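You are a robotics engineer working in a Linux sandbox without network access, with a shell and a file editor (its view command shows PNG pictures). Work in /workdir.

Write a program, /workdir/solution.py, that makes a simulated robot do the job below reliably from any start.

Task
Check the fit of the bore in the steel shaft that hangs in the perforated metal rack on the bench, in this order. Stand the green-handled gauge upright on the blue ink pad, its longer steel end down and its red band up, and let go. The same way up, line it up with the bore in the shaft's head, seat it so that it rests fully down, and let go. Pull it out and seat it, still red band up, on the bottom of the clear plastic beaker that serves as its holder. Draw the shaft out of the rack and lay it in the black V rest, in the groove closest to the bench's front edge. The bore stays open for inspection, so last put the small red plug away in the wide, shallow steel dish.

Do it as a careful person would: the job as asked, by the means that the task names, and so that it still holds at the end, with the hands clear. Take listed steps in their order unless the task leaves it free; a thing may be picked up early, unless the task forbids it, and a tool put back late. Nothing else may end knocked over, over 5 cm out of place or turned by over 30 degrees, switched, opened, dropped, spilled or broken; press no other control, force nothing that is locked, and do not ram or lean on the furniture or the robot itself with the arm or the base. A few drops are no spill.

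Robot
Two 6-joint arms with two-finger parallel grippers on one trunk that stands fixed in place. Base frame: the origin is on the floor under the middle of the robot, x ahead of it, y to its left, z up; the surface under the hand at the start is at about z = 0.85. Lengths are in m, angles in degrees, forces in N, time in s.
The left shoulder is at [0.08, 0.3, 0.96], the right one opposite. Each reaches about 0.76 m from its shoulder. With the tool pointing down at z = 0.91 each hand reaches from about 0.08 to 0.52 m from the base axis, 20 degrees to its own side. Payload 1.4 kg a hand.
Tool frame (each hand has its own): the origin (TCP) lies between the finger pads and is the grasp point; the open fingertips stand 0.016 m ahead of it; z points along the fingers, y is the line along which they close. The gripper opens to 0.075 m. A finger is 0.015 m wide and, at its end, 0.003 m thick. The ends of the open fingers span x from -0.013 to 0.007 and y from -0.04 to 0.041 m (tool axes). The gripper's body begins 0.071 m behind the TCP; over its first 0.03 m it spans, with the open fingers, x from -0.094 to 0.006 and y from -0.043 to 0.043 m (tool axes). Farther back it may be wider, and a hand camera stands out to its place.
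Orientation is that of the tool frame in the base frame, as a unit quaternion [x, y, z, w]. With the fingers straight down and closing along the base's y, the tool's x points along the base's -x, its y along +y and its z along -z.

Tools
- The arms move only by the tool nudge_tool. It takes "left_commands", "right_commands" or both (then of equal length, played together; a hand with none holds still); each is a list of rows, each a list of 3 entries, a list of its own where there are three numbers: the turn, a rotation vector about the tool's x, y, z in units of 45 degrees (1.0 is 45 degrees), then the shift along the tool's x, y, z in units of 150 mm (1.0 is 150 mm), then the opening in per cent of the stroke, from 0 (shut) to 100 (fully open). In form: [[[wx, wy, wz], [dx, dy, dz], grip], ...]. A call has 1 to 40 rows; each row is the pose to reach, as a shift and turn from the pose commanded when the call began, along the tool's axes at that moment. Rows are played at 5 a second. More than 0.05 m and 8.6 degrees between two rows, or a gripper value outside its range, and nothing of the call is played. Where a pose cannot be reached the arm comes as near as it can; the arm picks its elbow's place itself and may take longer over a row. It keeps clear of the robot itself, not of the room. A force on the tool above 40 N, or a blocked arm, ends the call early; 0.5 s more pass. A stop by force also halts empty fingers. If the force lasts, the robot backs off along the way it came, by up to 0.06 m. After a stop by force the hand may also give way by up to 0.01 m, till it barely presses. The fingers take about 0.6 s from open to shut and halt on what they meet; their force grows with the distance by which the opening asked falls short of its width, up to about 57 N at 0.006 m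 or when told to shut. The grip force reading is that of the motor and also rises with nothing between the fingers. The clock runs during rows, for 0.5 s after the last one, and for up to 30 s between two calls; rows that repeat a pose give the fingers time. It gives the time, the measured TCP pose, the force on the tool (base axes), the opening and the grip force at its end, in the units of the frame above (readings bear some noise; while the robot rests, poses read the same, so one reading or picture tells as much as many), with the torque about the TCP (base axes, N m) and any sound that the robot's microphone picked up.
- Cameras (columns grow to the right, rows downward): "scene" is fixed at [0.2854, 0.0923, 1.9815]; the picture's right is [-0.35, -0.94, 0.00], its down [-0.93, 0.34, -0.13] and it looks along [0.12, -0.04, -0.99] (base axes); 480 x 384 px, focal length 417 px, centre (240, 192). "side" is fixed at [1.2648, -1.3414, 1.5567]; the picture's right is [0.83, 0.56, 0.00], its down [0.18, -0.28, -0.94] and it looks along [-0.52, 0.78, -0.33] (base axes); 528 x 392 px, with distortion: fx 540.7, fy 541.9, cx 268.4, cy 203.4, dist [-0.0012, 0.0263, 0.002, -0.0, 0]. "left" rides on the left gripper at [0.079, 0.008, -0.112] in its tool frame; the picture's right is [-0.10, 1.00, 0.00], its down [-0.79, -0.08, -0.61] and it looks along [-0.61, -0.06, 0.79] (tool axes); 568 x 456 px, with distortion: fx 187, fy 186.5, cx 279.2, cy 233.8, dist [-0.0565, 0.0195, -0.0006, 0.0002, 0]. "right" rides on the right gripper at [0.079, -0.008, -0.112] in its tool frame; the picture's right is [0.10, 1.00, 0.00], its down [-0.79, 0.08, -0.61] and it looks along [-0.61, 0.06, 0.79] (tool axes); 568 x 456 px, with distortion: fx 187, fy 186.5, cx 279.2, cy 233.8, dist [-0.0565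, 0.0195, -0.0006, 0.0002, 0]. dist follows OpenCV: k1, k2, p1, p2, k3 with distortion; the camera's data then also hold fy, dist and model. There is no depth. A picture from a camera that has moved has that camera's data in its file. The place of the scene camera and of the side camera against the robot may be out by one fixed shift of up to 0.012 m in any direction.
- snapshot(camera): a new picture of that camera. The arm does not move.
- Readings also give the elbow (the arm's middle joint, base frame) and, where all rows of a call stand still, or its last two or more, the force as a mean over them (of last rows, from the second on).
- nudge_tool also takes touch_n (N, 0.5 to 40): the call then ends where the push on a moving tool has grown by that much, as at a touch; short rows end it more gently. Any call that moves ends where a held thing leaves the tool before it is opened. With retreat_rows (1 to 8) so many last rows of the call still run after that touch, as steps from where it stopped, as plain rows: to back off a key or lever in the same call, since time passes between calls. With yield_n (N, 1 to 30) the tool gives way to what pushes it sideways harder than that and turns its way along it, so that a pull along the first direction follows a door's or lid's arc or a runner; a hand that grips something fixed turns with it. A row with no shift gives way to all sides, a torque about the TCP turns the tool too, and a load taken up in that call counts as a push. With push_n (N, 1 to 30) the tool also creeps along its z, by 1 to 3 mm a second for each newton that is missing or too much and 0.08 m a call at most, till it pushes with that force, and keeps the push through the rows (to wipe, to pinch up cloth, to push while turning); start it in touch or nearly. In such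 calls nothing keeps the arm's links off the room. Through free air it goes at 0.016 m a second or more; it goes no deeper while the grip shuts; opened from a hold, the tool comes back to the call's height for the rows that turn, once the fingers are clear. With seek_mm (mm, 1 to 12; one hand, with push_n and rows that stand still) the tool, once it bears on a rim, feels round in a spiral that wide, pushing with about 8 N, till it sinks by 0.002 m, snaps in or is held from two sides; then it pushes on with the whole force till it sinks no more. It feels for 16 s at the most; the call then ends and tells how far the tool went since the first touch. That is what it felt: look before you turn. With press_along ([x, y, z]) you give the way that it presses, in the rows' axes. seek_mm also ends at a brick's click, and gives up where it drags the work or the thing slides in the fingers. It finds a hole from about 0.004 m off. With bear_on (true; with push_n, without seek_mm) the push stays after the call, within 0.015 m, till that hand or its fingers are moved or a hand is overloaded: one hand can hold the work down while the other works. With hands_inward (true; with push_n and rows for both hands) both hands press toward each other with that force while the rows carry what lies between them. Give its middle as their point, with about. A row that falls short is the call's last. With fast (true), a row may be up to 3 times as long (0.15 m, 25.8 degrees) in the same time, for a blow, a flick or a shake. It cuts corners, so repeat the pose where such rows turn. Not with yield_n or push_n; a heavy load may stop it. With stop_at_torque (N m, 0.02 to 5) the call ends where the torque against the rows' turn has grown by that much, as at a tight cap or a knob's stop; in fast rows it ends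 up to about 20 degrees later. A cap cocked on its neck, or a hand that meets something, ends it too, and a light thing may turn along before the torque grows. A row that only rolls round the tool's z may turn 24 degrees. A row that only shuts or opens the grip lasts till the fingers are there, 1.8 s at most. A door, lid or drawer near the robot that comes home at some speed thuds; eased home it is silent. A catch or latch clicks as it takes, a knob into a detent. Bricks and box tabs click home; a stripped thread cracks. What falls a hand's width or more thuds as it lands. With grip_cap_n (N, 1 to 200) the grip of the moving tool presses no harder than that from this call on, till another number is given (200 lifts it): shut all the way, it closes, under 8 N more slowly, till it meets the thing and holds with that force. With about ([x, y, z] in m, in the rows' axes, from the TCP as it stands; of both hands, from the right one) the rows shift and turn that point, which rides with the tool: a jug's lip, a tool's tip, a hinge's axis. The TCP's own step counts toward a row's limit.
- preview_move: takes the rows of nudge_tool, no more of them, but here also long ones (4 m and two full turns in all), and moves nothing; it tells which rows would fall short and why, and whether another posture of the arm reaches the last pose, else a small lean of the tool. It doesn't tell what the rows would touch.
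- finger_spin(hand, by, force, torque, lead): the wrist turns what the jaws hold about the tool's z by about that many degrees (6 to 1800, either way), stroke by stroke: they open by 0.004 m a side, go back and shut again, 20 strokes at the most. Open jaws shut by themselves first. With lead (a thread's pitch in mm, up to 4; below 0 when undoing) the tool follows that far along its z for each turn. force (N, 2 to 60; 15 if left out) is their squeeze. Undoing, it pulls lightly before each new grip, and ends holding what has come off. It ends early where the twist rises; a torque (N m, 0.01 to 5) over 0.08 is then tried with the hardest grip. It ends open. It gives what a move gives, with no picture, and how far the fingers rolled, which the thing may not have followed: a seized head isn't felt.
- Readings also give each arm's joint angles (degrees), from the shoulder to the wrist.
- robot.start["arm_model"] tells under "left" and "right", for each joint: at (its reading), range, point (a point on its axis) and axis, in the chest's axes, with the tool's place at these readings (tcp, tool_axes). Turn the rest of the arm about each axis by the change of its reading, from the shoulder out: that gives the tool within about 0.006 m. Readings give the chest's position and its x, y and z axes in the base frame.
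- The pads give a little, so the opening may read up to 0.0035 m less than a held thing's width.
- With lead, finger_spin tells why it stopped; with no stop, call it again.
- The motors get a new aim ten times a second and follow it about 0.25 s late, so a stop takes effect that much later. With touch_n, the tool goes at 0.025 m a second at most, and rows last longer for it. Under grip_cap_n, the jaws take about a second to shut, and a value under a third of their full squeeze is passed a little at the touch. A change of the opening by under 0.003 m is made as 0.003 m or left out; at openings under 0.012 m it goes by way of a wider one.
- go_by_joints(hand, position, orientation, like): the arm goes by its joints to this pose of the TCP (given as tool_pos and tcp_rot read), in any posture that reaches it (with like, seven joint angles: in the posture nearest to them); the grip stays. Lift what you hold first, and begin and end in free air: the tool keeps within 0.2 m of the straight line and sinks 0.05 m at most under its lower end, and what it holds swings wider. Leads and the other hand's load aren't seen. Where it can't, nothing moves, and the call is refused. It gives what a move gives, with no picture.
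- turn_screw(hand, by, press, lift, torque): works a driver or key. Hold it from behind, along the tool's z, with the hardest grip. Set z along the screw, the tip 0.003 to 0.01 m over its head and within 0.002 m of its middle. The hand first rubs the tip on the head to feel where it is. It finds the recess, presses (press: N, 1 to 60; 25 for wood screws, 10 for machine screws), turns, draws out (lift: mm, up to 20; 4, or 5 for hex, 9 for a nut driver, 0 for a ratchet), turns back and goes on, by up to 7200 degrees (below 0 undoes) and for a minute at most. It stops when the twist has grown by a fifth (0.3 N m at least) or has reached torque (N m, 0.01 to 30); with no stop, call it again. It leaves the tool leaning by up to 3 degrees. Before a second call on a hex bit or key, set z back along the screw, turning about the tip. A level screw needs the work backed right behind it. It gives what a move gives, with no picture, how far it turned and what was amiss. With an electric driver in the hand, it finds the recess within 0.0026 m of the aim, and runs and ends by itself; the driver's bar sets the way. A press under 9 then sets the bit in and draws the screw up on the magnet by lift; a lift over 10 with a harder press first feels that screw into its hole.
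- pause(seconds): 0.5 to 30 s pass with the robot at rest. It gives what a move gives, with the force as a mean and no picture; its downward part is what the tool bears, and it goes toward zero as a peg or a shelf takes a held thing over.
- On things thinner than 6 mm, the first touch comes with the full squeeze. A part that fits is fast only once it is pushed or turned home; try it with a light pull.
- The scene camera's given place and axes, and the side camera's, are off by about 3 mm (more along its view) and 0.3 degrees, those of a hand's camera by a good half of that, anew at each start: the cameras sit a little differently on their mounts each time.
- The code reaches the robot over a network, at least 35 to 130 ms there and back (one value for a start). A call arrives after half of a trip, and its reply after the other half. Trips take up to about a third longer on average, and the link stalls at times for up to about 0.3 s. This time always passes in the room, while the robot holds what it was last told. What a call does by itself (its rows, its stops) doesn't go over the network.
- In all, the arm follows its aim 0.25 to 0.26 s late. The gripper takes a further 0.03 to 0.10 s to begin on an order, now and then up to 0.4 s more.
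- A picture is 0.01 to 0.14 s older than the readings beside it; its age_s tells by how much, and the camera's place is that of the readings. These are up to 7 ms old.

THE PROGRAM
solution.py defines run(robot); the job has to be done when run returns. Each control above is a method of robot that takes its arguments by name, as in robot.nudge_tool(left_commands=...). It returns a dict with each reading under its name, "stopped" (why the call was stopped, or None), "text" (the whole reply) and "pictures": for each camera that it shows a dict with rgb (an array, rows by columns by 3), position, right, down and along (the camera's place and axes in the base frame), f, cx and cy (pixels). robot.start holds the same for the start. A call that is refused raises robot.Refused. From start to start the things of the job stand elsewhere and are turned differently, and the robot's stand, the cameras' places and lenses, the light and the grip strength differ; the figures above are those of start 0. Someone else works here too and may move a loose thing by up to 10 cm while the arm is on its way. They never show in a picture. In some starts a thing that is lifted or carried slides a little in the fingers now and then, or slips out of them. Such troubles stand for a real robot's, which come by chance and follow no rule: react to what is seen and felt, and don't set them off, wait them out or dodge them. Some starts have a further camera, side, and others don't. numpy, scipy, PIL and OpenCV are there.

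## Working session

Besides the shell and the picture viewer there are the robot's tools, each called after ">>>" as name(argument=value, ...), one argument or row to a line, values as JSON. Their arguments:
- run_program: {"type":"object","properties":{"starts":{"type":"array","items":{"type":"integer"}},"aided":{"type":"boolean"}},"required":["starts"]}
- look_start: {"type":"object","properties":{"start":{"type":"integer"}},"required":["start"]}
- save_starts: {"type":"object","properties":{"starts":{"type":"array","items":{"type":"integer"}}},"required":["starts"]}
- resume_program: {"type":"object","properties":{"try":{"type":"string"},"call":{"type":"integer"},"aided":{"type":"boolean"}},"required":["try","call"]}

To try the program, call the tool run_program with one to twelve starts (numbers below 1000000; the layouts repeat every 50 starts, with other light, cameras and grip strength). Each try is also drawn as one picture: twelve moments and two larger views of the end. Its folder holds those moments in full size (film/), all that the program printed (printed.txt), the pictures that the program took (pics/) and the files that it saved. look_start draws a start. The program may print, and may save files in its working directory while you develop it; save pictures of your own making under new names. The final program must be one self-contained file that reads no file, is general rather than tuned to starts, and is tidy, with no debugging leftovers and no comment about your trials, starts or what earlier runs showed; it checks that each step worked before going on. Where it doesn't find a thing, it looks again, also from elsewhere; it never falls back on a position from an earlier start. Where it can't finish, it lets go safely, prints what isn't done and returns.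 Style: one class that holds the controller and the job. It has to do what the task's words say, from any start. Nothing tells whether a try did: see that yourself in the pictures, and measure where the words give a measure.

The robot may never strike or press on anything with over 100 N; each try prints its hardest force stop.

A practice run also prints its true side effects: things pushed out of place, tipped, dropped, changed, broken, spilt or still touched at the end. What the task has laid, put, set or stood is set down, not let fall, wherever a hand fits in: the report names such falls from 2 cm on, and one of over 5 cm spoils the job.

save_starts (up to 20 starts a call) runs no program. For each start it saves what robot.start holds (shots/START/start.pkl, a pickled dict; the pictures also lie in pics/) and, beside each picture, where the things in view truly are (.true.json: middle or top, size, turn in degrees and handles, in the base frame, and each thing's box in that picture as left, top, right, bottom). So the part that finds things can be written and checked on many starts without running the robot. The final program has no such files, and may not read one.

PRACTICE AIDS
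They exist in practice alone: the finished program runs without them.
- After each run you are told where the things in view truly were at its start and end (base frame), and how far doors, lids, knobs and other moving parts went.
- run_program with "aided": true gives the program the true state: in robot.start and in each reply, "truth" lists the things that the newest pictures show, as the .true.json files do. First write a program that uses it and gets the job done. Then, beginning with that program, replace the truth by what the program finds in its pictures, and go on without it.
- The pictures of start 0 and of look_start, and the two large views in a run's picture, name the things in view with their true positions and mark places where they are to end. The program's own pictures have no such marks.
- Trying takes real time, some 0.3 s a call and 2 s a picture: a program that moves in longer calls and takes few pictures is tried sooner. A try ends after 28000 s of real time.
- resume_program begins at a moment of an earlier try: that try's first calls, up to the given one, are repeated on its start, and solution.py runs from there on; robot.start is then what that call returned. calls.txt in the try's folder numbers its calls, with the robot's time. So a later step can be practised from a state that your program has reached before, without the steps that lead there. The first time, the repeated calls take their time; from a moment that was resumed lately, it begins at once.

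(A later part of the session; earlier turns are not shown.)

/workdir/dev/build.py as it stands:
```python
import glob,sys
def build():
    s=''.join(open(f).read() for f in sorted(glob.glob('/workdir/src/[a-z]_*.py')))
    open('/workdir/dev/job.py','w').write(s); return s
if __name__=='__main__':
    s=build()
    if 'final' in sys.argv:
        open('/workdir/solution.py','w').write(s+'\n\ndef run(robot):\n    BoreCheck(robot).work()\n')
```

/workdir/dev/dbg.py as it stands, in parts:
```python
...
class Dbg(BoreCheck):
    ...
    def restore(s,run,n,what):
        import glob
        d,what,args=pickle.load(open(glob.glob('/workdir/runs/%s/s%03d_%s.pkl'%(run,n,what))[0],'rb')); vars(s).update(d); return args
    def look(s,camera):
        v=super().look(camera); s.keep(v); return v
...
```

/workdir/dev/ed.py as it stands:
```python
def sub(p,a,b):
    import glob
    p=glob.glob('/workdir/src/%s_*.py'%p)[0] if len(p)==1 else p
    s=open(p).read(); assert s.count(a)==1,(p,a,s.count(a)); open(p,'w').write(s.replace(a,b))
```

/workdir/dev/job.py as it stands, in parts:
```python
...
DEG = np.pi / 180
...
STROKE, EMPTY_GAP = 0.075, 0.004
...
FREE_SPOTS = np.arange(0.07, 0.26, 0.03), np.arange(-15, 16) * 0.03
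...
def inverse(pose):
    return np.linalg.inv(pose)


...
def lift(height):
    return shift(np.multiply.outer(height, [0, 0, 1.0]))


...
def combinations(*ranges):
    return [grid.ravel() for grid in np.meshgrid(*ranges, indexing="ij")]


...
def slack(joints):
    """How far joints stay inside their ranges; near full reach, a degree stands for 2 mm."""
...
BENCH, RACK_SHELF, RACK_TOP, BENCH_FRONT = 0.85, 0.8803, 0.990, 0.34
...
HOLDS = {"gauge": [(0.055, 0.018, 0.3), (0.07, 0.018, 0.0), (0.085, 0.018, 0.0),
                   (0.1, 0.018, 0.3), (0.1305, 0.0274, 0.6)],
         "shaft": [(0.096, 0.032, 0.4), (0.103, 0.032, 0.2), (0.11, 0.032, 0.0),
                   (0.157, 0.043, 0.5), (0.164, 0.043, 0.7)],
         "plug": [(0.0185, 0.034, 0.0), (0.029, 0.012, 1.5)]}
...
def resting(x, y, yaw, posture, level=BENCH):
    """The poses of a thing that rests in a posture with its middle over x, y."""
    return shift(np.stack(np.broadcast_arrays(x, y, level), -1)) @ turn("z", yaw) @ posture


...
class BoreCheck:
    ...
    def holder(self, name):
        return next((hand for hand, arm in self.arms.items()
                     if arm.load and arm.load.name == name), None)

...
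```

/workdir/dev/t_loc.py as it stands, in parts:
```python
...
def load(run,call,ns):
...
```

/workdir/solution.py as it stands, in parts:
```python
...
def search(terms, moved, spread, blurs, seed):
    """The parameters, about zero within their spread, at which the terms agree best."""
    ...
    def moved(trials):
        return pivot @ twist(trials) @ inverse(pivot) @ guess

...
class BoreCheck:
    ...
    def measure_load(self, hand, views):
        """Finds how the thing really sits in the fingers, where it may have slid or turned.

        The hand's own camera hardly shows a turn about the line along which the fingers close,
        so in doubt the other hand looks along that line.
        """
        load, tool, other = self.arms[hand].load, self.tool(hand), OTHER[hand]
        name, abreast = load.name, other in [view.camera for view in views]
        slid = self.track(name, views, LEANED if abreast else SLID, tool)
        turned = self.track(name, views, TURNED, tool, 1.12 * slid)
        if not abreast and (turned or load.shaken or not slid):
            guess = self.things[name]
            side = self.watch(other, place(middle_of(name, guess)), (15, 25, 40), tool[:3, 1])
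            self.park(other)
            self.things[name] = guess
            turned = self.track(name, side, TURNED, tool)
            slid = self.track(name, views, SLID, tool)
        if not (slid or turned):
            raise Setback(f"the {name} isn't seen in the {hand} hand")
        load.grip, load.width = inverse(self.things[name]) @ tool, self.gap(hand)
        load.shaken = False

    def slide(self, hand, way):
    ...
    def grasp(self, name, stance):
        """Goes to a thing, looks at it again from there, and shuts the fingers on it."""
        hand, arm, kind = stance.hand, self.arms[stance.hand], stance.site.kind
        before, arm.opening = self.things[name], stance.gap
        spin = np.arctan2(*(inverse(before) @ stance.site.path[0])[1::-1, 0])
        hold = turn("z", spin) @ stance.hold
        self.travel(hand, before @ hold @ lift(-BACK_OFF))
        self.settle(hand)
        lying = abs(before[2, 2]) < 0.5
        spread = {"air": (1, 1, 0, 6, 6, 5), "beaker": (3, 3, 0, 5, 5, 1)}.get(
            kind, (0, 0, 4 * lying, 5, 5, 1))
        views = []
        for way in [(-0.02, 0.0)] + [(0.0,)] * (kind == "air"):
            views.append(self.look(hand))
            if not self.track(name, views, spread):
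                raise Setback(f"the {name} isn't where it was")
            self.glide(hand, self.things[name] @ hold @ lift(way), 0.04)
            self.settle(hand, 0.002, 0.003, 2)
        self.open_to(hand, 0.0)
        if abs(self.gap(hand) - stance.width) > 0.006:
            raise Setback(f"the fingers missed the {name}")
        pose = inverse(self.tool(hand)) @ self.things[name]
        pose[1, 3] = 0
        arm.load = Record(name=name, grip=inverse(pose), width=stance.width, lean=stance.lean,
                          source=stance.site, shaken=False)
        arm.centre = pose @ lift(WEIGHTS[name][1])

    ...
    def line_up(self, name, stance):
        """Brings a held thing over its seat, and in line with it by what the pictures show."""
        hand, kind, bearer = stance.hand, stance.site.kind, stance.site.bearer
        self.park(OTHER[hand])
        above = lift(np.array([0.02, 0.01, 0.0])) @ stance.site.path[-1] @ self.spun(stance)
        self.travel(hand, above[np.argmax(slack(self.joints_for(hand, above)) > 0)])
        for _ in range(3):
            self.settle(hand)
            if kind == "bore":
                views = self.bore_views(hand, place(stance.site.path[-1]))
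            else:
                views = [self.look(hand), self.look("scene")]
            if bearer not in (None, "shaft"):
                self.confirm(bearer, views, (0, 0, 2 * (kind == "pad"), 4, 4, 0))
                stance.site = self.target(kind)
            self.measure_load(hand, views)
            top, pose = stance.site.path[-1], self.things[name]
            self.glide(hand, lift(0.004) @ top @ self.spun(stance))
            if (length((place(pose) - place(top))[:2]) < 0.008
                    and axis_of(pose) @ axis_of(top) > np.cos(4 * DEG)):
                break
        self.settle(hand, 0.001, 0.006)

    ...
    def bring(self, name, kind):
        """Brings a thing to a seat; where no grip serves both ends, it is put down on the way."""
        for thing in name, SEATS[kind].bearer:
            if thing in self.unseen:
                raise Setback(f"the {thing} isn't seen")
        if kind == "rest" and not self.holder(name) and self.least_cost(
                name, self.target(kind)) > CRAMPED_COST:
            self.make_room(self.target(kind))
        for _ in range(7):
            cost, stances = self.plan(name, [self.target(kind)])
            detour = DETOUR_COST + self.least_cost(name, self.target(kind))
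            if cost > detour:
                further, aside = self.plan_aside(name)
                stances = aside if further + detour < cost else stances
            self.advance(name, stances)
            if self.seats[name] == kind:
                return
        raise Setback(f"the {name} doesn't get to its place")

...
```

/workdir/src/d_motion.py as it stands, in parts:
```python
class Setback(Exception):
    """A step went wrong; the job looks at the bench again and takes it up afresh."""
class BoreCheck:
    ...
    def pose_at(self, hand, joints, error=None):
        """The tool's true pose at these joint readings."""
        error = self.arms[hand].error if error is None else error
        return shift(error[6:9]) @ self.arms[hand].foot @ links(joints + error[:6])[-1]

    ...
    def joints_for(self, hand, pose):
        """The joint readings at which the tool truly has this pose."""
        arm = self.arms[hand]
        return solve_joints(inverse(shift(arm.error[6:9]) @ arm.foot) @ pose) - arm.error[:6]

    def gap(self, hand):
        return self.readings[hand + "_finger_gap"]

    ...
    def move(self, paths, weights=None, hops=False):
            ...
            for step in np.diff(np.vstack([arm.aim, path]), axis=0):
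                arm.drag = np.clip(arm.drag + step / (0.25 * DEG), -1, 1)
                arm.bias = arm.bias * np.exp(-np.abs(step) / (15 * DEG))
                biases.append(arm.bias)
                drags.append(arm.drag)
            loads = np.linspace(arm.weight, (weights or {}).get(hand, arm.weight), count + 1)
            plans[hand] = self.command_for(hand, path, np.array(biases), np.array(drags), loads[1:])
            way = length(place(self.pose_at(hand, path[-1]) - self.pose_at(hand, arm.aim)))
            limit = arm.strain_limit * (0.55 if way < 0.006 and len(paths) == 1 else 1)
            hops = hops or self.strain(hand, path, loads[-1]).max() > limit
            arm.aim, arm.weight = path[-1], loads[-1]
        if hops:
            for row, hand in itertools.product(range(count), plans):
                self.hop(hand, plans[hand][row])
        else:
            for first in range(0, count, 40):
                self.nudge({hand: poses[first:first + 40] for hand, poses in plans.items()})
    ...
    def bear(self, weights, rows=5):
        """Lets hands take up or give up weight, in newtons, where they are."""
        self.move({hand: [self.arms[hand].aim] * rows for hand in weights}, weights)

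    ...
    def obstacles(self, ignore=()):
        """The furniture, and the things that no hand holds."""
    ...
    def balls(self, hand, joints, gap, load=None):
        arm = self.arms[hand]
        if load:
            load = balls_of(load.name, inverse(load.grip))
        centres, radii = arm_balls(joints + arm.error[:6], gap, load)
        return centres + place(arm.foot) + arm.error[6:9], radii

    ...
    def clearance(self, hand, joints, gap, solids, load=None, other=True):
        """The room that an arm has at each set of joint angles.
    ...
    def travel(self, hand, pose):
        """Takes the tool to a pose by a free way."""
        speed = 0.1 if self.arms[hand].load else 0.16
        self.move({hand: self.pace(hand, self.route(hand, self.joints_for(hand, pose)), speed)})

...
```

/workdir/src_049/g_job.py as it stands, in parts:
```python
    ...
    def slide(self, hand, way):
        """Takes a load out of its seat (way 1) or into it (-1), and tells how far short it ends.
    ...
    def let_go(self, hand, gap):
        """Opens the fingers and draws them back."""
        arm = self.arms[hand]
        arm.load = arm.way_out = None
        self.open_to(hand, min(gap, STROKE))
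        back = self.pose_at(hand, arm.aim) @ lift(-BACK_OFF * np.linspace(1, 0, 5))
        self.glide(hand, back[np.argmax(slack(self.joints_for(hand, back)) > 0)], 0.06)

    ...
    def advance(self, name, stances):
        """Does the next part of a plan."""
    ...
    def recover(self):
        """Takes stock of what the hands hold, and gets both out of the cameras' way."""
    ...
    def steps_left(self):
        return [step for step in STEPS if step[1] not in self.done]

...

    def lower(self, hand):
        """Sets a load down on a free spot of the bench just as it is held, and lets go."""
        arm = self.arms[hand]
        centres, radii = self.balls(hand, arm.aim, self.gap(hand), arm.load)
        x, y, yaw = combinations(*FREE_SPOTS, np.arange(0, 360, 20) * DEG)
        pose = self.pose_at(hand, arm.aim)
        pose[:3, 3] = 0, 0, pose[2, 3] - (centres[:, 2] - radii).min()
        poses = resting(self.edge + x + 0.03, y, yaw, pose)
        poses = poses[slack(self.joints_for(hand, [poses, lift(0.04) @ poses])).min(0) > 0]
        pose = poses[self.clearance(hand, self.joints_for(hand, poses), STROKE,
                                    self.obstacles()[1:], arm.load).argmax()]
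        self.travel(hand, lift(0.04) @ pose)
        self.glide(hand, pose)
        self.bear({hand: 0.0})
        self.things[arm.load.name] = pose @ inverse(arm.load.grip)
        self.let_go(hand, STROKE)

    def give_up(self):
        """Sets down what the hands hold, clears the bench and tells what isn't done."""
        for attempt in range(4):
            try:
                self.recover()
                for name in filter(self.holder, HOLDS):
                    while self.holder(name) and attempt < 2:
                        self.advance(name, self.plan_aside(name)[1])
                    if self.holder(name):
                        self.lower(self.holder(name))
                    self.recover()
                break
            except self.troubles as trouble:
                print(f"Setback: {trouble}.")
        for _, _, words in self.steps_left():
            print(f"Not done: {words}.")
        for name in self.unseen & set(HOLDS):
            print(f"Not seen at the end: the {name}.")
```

```bash
cd /workdir/dev; export OMP_NUM_THREADS=1; cat > e1.py <<'E'
from ed import sub
sub('d','way < 0.006 and','way < 0.01 and')
s=open('/workdir/src/g_job.py').read()
a=s.index('    def lower(self'); b=s.index('        for _, _, words in self.steps_left():')
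s=s[:a]+'''    def carry_aside(self, hand):
        """Takes a load, just as it is held, over the freest spot of the bench."""
        arm = self.arms[hand]
        centres, radii = self.balls(hand, arm.aim, self.gap(hand), arm.load)
        x, y, yaw = combinations(*FREE_SPOTS, np.arange(0, 360, 20) * DEG)
        pose = self.pose_at(hand, arm.aim)
        pose[:3, 3] = 0, 0, pose[2, 3] - (centres[:, 2] - radii).min()
        poses = resting(self.edge + x + 0.03, y, yaw, pose)
        poses = poses[slack(self.joints_for(hand, [poses, lift(0.04) @ poses])).min(0) > 0]
        room = self.clearance(hand, self.joints_for(hand, poses), STROKE, self.obstacles()[1:],
                              arm.load)
        self.travel(hand, lift(0.04) @ poses[room.argmax()])

    def lower(self, hand):
        """Lowers a load straight down till something bears it, and lets go."""
        arm, tool = self.arms[hand], self.tool(hand)
        arm.way_out = Record(poses=lift([BENCH - tool[2, 3], 0]) @ tool, kind="bench")
        self.slide(hand, -1)
        self.bear({hand: 0.0})
        self.things[arm.load.name] = self.tool(hand) @ inverse(arm.load.grip)
        self.let_go(hand, STROKE)

    def give_up(self):
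        """Sets down what the hands hold, in ever simpler ways, and tells what isn't done."""
        for attempt in range(5):
            try:
                if attempt < 4:
                    self.recover()
                for name in filter(self.holder, HOLDS):
                    while self.holder(name) and attempt < 2:
                        self.advance(name, self.plan_aside(name)[1])
                    if self.holder(name) and attempt < 4:
                        self.carry_aside(self.holder(name))
                    if self.holder(name):
                        self.lower(self.holder(name))
                    self.recover()
                break
            except self.troubles as trouble:
                print(f"Setback: {trouble}.")
'''+s[b:]
open('/workdir/src/g_job.py','w').write(s)
E
python e1.py; python build.py; ls ../runs/050_start107/s* | xargs -n1 basename | tr '\n' ' '; cat > drive_giveup.py <<'E'
import sys,os; sys.path.insert(0,'/workdir/dev')
from dbg import *
import traceback
class D(Dbg):
    def plan_aside(s,name): raise Setback('test')
def run(robot):
    J=D(robot); J.restore('050_start107',NUM,'line_up')
    try: J.give_up()
    except Exception: print(traceback.format_exc())
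    print('END real %.0f'%(time.time()-J.t0))
E
```

```text
s003_recover.pkl s030_bring.pkl s030_take.pkl s041_line_up.pkl s047_set_down.pkl s055_bring.pkl s055_take.pkl s064_line_up.pkl s075_set_down.pkl s081_recover.pkl s101_bring.pkl s101_line_up.pkl s113_set_down.pkl s142_bring.pkl s142_take.pkl s168_line_up.pkl s190_set_down.pkl s201_bring.pkl s201_take.pkl s221_hand_over.pkl s246_line_up.pkl s295_set_down.pkl s306_bring.pkl s306_take.pkl s318_line_up.pkl s322_set_down.pkl s331_recover.pkl solution.py 
```

```bash
cd /workdir/dev; sed 's/NUM/168/' drive_giveup.py > ../solution.py
```

```text
(no output)
```

>>> resume_program(
  try="050_start107",
  call=168,
  aided=true,
)

```text
start 107: the program ran to its end; ended at 392 s after 33 calls; force stops 0; side effects: none; picture: runs/051_start107/film.png
truly, at the start (base frame, m): green plug gauge middle [0.447, -0.02, 0.863], turned -90.0 degrees; ink pad top [0.42, -0.348, 0.864], turned 62.0 degrees; shaft bore at A4 top [0.65, 0.032, 0.999], turned -90.0 degrees; beaker top [0.541, -0.097, 0.854], turned -102.0 degrees; steel shaft middle [0.65, 0.032, 0.948], turned -16.0 degrees; black V rest front groove top [0.61, -0.3, 0.868], turned -90.0 degrees; red bore plug middle [0.435, 0.042, 0.867], turned -77.0 degrees; steel parts dish middle [0.458, 0.273, 0.871], turned 106.0 degrees; ink pad middle [0.388, -0.331, 0.858], turned 62.0 degrees; right bench drawer middle [0.483, -0.429, 0.74], slid to 0.0 (shut 0.0, open 0.34); plastic beaker middle [0.541, -0.097, 0.893], turned -102.0 degrees; left bench drawer middle [0.483, 0.47, 0.74], slid to 0.0 (shut 0.0, open 0.34); leak tester start button middle [0.61, 0.528, 0.886], slid to -0.0 (shut 0.0, open 0.004); leak tester power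 switch middle [0.607, 0.577, 0.879], turned to 0.0 degrees (shut 0.0, open 90.0); route card middle [0.66, -0.65, 0.85], turned -86.0 degrees
truly, at the end (base frame, m): green plug gauge middle [0.416, 0.454, 0.918], turned -132.0 degrees; ink pad top [0.42, -0.348, 0.864], turned 62.0 degrees; shaft bore at A4 top [0.65, 0.032, 0.999], turned -90.0 degrees; beaker top [0.541, -0.097, 0.854], turned -102.0 degrees; steel shaft middle [0.65, 0.032, 0.948], turned -16.0 degrees; black V rest front groove top [0.61, -0.3, 0.868], turned -90.0 degrees; red bore plug middle [0.435, 0.042, 0.867], turned -77.0 degrees; steel parts dish middle [0.458, 0.273, 0.871], turned 106.0 degrees; ink pad middle [0.388, -0.331, 0.858], turned 62.0 degrees; leak tester start button middle [0.61, 0.528, 0.886], slid to -0.0 (shut 0.0, open 0.004); leak tester power switch middle [0.607, 0.577, 0.879], turned to 0.0 degrees (shut 0.0, open 90.0)
truly, parts that move: right bench drawer slides from 0 (shut) to 340 (open) mm: 0 at the start, 0 to 0 on the way, 0 at the end; left bench drawer slides from 0 (shut) to 340 (open) mm: 0 at the start, 0 to 0 on the way, 0 at the end; leak tester start button slides from 0 (shut) to 4 (open) mm: -0 at the start, -0 to -0 on the way, -0 at the end; leak tester power switch turns from 0 (shut) to 90 (open) degrees: 0 at the start, 0 to 0 on the way, 0 at the end; clamp wedge bolt slides from 0 (shut) to 72 (open) mm: 0 at the start, 0 to 0 on the way, 0 at the end; red sealing clamp turns from 0 (shut) to 100 (open) degrees: 100 at the start, 100 to 100 on the way, 100 at the end; kitchen scale tare button slides from 0 (shut) to 2 (open) mm: -0 at the start, -0 to -0 on the way, -0 at the end; laser marker door turns from 0 (shut) to 115 (open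) degrees: 0 at the start, 0 to 0 on the way, 0 at the end
```

```bash
cd /workdir/dev; cp final_049.py ../solution.py; cat > t_slid.py <<'E'
import re,glob,numpy as np
for f in sorted(glob.glob('/workdir/runs/0[345]*_start*/log.txt')):
    run=f.split('/')[3]
    if run[:3] not in ('036','037','040','050'): continue
    last={}; step=''
    for l in open(f,errors='ignore'):
        if l.startswith('  > '): step=l.split()[1]; 
        m=re.search(r'#(\d+) t\S+ (\w) n\d+ at \[(.*?)\].* gap (\S+) w(\S+) T\[(.*?)\]/(\S+)',l)
        if m:
            h=m.group(2); p=np.array(m.group(3).split(),float); c=np.array(m.group(6).split(),float); d=np.linalg.norm(p-c); g=float(m.group(4))
            if h in last and int(m.group(1))-last[h][2]<12 and abs(d-last[h][0])>7 and g>5 and step not in('grasp','take'):
                print(run,'#'+m.group(1),h,step,'dist %.0f -> %.0f gap %.1f -> %.1f tilt %s'%(last[h][0],d,last[h][1],g,m.group(7)))
            last[h]=(d,g,int(m.group(1)))
        if 'Setback' in l: print('      ',run,step,l.strip()[:95])
E
python t_slid.py | cut -c1-140 | grep -v "^ *036" | head -70
```

```text
       037_start1 set_down Setback: the gauge doesn't go down.
       037_start15 grasp Setback: the gauge isn't where it was.
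037_start18 #55 r draw_out dist 4 -> 28 gap 18.0 -> 19.5 tilt 5
       037_start22 set_down Setback: the shaft doesn't go down.
037_start24 #60 r draw_out dist 57 -> 82 gap 27.0 -> 28.1 tilt 0
       037_start24 draw_out Setback: a move ended early: stopped (right hand): the held thing left the tool; the commanded 
037_start24 #134 l draw_out dist 60 -> 81 gap 26.6 -> 27.7 tilt 0
       037_start24 draw_out Setback: a move ended early: stopped (left hand): the held thing left the tool; the commanded p
       037_start25 line_up Setback: a move ended early: stopped in row 22 (right hand): the held thing left the tool; the 
       037_start25 line_up Setback: the gauge isn't seen in the left hand.
       037_start25 bring Setback: the beaker isn't seen.
       037_start25 bring Setback: the beaker isn't seen.
       037_start25 bring Setback: the beaker isn't seen.
       037_start25 bring Setback: the beaker isn't seen.
       040_start28 grasp Setback: the gauge isn't where it was.
       040_start28 line_up Setback: a move ended early: stopped in row 5 (right hand): the arm was blocked; the commanded 
       040_start29 grasp Setback: the gauge isn't where it was.
040_start32 #59 r draw_out dist 53 -> 85 gap 26.9 -> 27.7 tilt 1
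       040_start32 draw_out Setback: a move ended early: stopped in row 1 (right hand): the held thing left the tool; the c
       040_start32 draw_out Setback: a move ended early: stopped (left hand): the held thing left the tool; the commanded p
       040_start32 grasp Setback: the plug isn't where it was.
       040_start34 look_closer Setback: the dish isn't where it should be.
       040_start35 set_down Setback: a move ended early: stopped in row 2 (right hand): the arm was blocked; the commanded 
       040_start36 grasp Setback: the gauge isn't where it was.
       040_start39 draw_out Setback: a move ended early: stopped (right hand): the held thing left the tool; the commanded 
       050_start107 set_down Setback: a move ended early: stopped in row 7 (right hand): the arm was blocked; the commanded 
050_start109 #63 l draw_out dist 24 -> 50 gap 20.2 -> 17.8 tilt 9
       050_start109 line_up Setback: the left arm has no free way.
       050_start109 recover Setback: the left arm has no free way.
       050_start109 recover Setback: the left arm has no free way.
       050_start109 recover Setback: the left arm has no free way.
       050_start109 recover Setback: the left arm has no free way.
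       050_start109 recover Setback: the left arm has no free way.
       050_start109 recover Setback: the left arm has no free way.
```

```bash
cd /workdir/dev; export OMP_NUM_THREADS=1; cat > e1.py <<'E'
from ed import sub
sub('g','''        """Finds how the thing really sits in the fingers, where it may have slid or turned.
''','''        """Finds how a thing sits in the fingers, slid or turned, and tells whether it is seen.
''')
sub('g','''        if not (slid or turned):
            raise Setback(f"the {name} isn't seen in the {hand} hand")
        load.grip, load.width = inverse(self.things[name]) @ tool, self.gap(hand)
        load.shaken = False
''','''        if slid or turned:
            load.grip, load.width = inverse(self.things[name]) @ tool, self.gap(hand)
        return bool(slid or turned)

    def check_load(self, hand):
        """Looks at a load again after a setback, or where the fingers feel that it has moved."""
        load = self.arms[hand].load
        if load.shaken or abs(self.gap(hand) - load.width) > 0.0012:
            self.measure_load(hand, [self.look(hand)])
''')
sub('g','''            self.measure_load(hand, views)
            top, pose''','''            if not self.measure_load(hand, views):
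                raise Setback(f"the {name} isn't seen in the {hand} hand")
            self.arms[hand].load.shaken = False
            top, pose''')
sub('g','''grip=inverse(pose), width=stance.width, lean''','''grip=inverse(pose), width=self.gap(hand), lean''')
sub('g','''        for _ in range(7):
            cost, stances''','''        for _ in range(7):
            if self.holder(name):
                self.check_load(self.holder(name))
            cost, stances''')
E
python e1.py; python build.py; cat > t_gap.py <<'E'
import re,glob,numpy as np,collections
D=collections.defaultdict(list)
for f in sorted(glob.glob('/workdir/runs/0[345]*_start*/log.txt')):
    run=f.split('/')[3]
    if run[:3] not in ('037','040','050'): continue
    g0=None; step=''; gap={}
    for l in open(f,errors='ignore'):
        if l.startswith('  > '):
            step=l.split()[1]
            if step=='grasp': name=l.split()[2]; g0=None; act=True
        m=re.search(r'#(\d+) t\S+ (\w) n(\d+) at .* gap (\S+) w(\S+)',l)
        if m:
            gap[m.group(2)]=float(m.group(4))
            if step=='grasp' and g0 is None and m.group(3)=='3' and float(m.group(4))<46 and 'T[' not in l: g0=(m.group(2),float(m.group(4)))
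        if l.startswith('PLAN') and g0: D[name].append(round(gap[g0[0]]-g0[1],1)); g0=None
for k,v in D.items(): v=np.array(v); print(k,len(v),np.sort(v[abs(v)>0.5]))
E
python t_gap.py; cat > drive_109.py <<'E'
import sys,os; sys.path.insert(0,'/workdir/dev')
from dbg import *
import traceback
def run(robot):
    J=Dbg(robot); J.restore('050_start109',65,'line_up'); J.arms['left'].load.width=0.0202
    try: J.bring('gauge','bore')
    except Exception: print(traceback.format_exc())
    print('END real %.0f'%(time.time()-J.t0))
E
cp drive_109.py ../solution.py
```

```text
gauge 92 [-2.4 -1.6 -1.4 -0.8 -0.8 40.1 47.9 48.1 48.3 54.2]
shaft 49 [32.2]
plug 24 []
```

>>> resume_program(
  try="050_start109",
  call=65,
  aided=true,
)

```text
start 109: the program ran to its end; ended at 241 s after 56 calls; force stops 0; side effects: none; picture: runs/052_start109/film.png
truly, at the start (base frame, m): green plug gauge middle [0.447, -0.02, 0.863], turned -90.0 degrees; ink pad top [0.443, -0.251, 0.864], turned 163.0 degrees; shaft bore at A4 top [0.65, 0.032, 0.999], turned -90.0 degrees; beaker top [0.534, -0.093, 0.854], turned 13.0 degrees; steel shaft middle [0.65, 0.032, 0.948], turned -16.0 degrees; black V rest front groove top [0.61, -0.3, 0.868], turned -90.0 degrees; red bore plug middle [0.402, 0.082, 0.867], turned -136.0 degrees; steel parts dish middle [0.482, 0.347, 0.871], turned 91.0 degrees; ink pad middle [0.433, -0.286, 0.858], turned 163.0 degrees; right bench drawer middle [0.483, -0.429, 0.74], slid to 0.0 (shut 0.0, open 0.34); plastic beaker middle [0.534, -0.093, 0.893], turned 13.0 degrees; left bench drawer middle [0.483, 0.47, 0.74], slid to 0.0 (shut 0.0, open 0.34); leak tester start button middle [0.61, 0.528, 0.886], slid to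 -0.0 (shut 0.0, open 0.004); leak tester power switch middle [0.607, 0.577, 0.879], turned to 0.0 degrees (shut 0.0, open 90.0); route card middle [0.66, -0.65, 0.85], turned -86.0 degrees
truly, at the end (base frame, m): green plug gauge middle [0.65, 0.032, 1.067], turned -150.0 degrees; ink pad top [0.443, -0.251, 0.864], turned 163.0 degrees; shaft bore at A4 top [0.65, 0.032, 0.999], turned -90.0 degrees; beaker top [0.534, -0.093, 0.854], turned 13.0 degrees; steel shaft middle [0.65, 0.032, 0.948], turned -16.0 degrees; black V rest front groove top [0.61, -0.3, 0.868], turned -90.0 degrees; red bore plug middle [0.402, 0.082, 0.867], turned -136.0 degrees; steel parts dish middle [0.482, 0.347, 0.871], turned 91.0 degrees; plastic beaker middle [0.534, -0.093, 0.893], turned 13.0 degrees; clamp wedge bolt middle [0.82, 0.39, 1.138], slid to 0.0 (shut 0.0, open 0.072); ink pad middle [0.433, -0.286, 0.858], turned 163.0 degrees
truly, parts that move: right bench drawer slides from 0 (shut) to 340 (open) mm: 0 at the start, 0 to 0 on the way, 0 at the end; left bench drawer slides from 0 (shut) to 340 (open) mm: 0 at the start, 0 to 0 on the way, 0 at the end; leak tester start button slides from 0 (shut) to 4 (open) mm: -0 at the start, -0 to -0 on the way, -0 at the end; leak tester power switch turns from 0 (shut) to 90 (open) degrees: 0 at the start, 0 to 0 on the way, 0 at the end; clamp wedge bolt slides from 0 (shut) to 72 (open) mm: 0 at the start, 0 to 0 on the way, 0 at the end
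```

```bash
cd /workdir/dev; cp final_049.py ../solution.py; ./lg 052_start109 'bring gauge bore' 30 | cut -c1-140
```

```text
 > bring gauge bore
 track gauge [14] True q 0.54 moved [1.7 0.9 -24.6] [0. -0.] err [1.3 4.9 8.] tilt 0.2 true 9
 no better 0.53
PLAN gauge bore c0.8 l:bore g110 l 10 p 10 q5 7 q6 0 0.7s
 > line_up gauge
 #67 t151.1 l n26 at [631.8 28.9 1174.9] miss [0.4 -0.3 -5.9] gap 17.6 w2.6 T[638 21 1127]/12
 #68 t151.9 l n0 at [632.8 29.1 1179.5] miss [1.2 0. -1.2] gap 17.6 w2.6 T[639 20 1131]/11
 #69 t152.7 l n0 at [632.9 29.1 1179.1] miss [1.3 0. -1.6] gap 17.6 w2.6 T[639 20 1131]/11
 #71 t160.7 r n36 at [568.7 40.8 1048.5] miss [-0.3 0. -3.2] gap 57.6 w0.0 
 #72 t161.5 r n1 at [568.7 40.7 1048.4] miss [-0.3 0. -3.3] gap 57.6 w0.0 
 #74 t170.6 r n40 at [618.3 -41.9 1059.1] miss [-1.6 1.2 -3.9] gap 57.6 w0.0 
 #75 t171.4 r n1 at [619.6 -43.3 1060.] miss [-0.3 -0.3 -3.1] gap 57.6 w0.0 
 #76 t172.1 r n1 at [619.6 -43.3 1059.9] miss [-0.3 -0.3 -3.2] gap 57.6 w0.0 
 #78 t177.6 r n24 at [280.7 -558.2 1149.8] miss [0.6 1.7 -0.3] gap 57.6 w0.0 
 no better 0.00
 track shaft [16] True q 0.48 moved [1.3 -1. 2.1] [0.04 -0.01] err [1.3 -0.9 2.1] tilt 0.0 true 0
 track shaft [17] True q 0.45 moved [2.5 -2.1 2.1] [-0.01 -0.01] err [2.5 -2. 2.1] tilt 0.0 true 0
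 track gauge [16, 17] True q 0.36 moved [-4.6 -4.6 -7.9] [-3.97 -2.37] err [-1.6 1.8 -1.1] tilt 4.5 true 11
 track gauge [16, 17] True q 0.42 moved [-4.4 4.3 1.3] [-5.99 2.11] err [-1.2 0.3 -0.6] tilt 10.0 true 11
 #79 t182.0 l n14 at [624. 40.9 1166.5] miss [1. 0. -3.8] gap 17.6 w2.6 T[637 28 1121]/1
 #81 t189.4 r n33 at [561.5 36.7 1060.5] miss [-0.5 -0.3 1.8] gap 57.6 w0.0 
 #82 t190.2 r n1 at [561.4 36.8 1060.4] miss [-0.6 -0.2 1.7] gap 57.6 w0.0 
 #84 t199.4 r n39 at [562.9 6. 1066.7] miss [-1.8 2.4 -1.3] gap 57.6 w0.0 
 #85 t200.2 r n1 at [563.8 4.8 1066.4] miss [-0.9 1.2 -1.6] gap 57.6 w0.0 
 #87 t205.9 r n25 at [280.2 -560.2 1152.4] miss [0.2 -0.2 2.3] gap 57.6 w0.0 
 no better 0.00
 track shaft [19] True q 0.44 moved [0.6 -1.7 2.2] [0.01 -0.01] err [0.6 -1.6 2.2] tilt 0.0 true 0
 track shaft [20] True q 0.43 moved [2.4 -0.1 2.6] [-0.01 0.01] err [2.4 0.1 2.6] tilt 0.0 true 0
 track gauge [19, 20] True q 0.44 moved [0.7 0.1 -1.4] [-0.74 0.28] err [-0.8 -1.1 -2.2] tilt 1.4 true 1
 no better 0.44
```

```bash
cd /workdir/dev; python build.py final; awk 'length>100{print FILENAME": "FNR}' ../solution.py; python -c "import ast;ast.parse(open('/workdir/solution.py').read())"; cp ../solution.py final_053.py; rm -rf ../src_053; cp -r ../src ../src_053; wc -l ../solution.py
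```

```text
1933 ../solution.py
```

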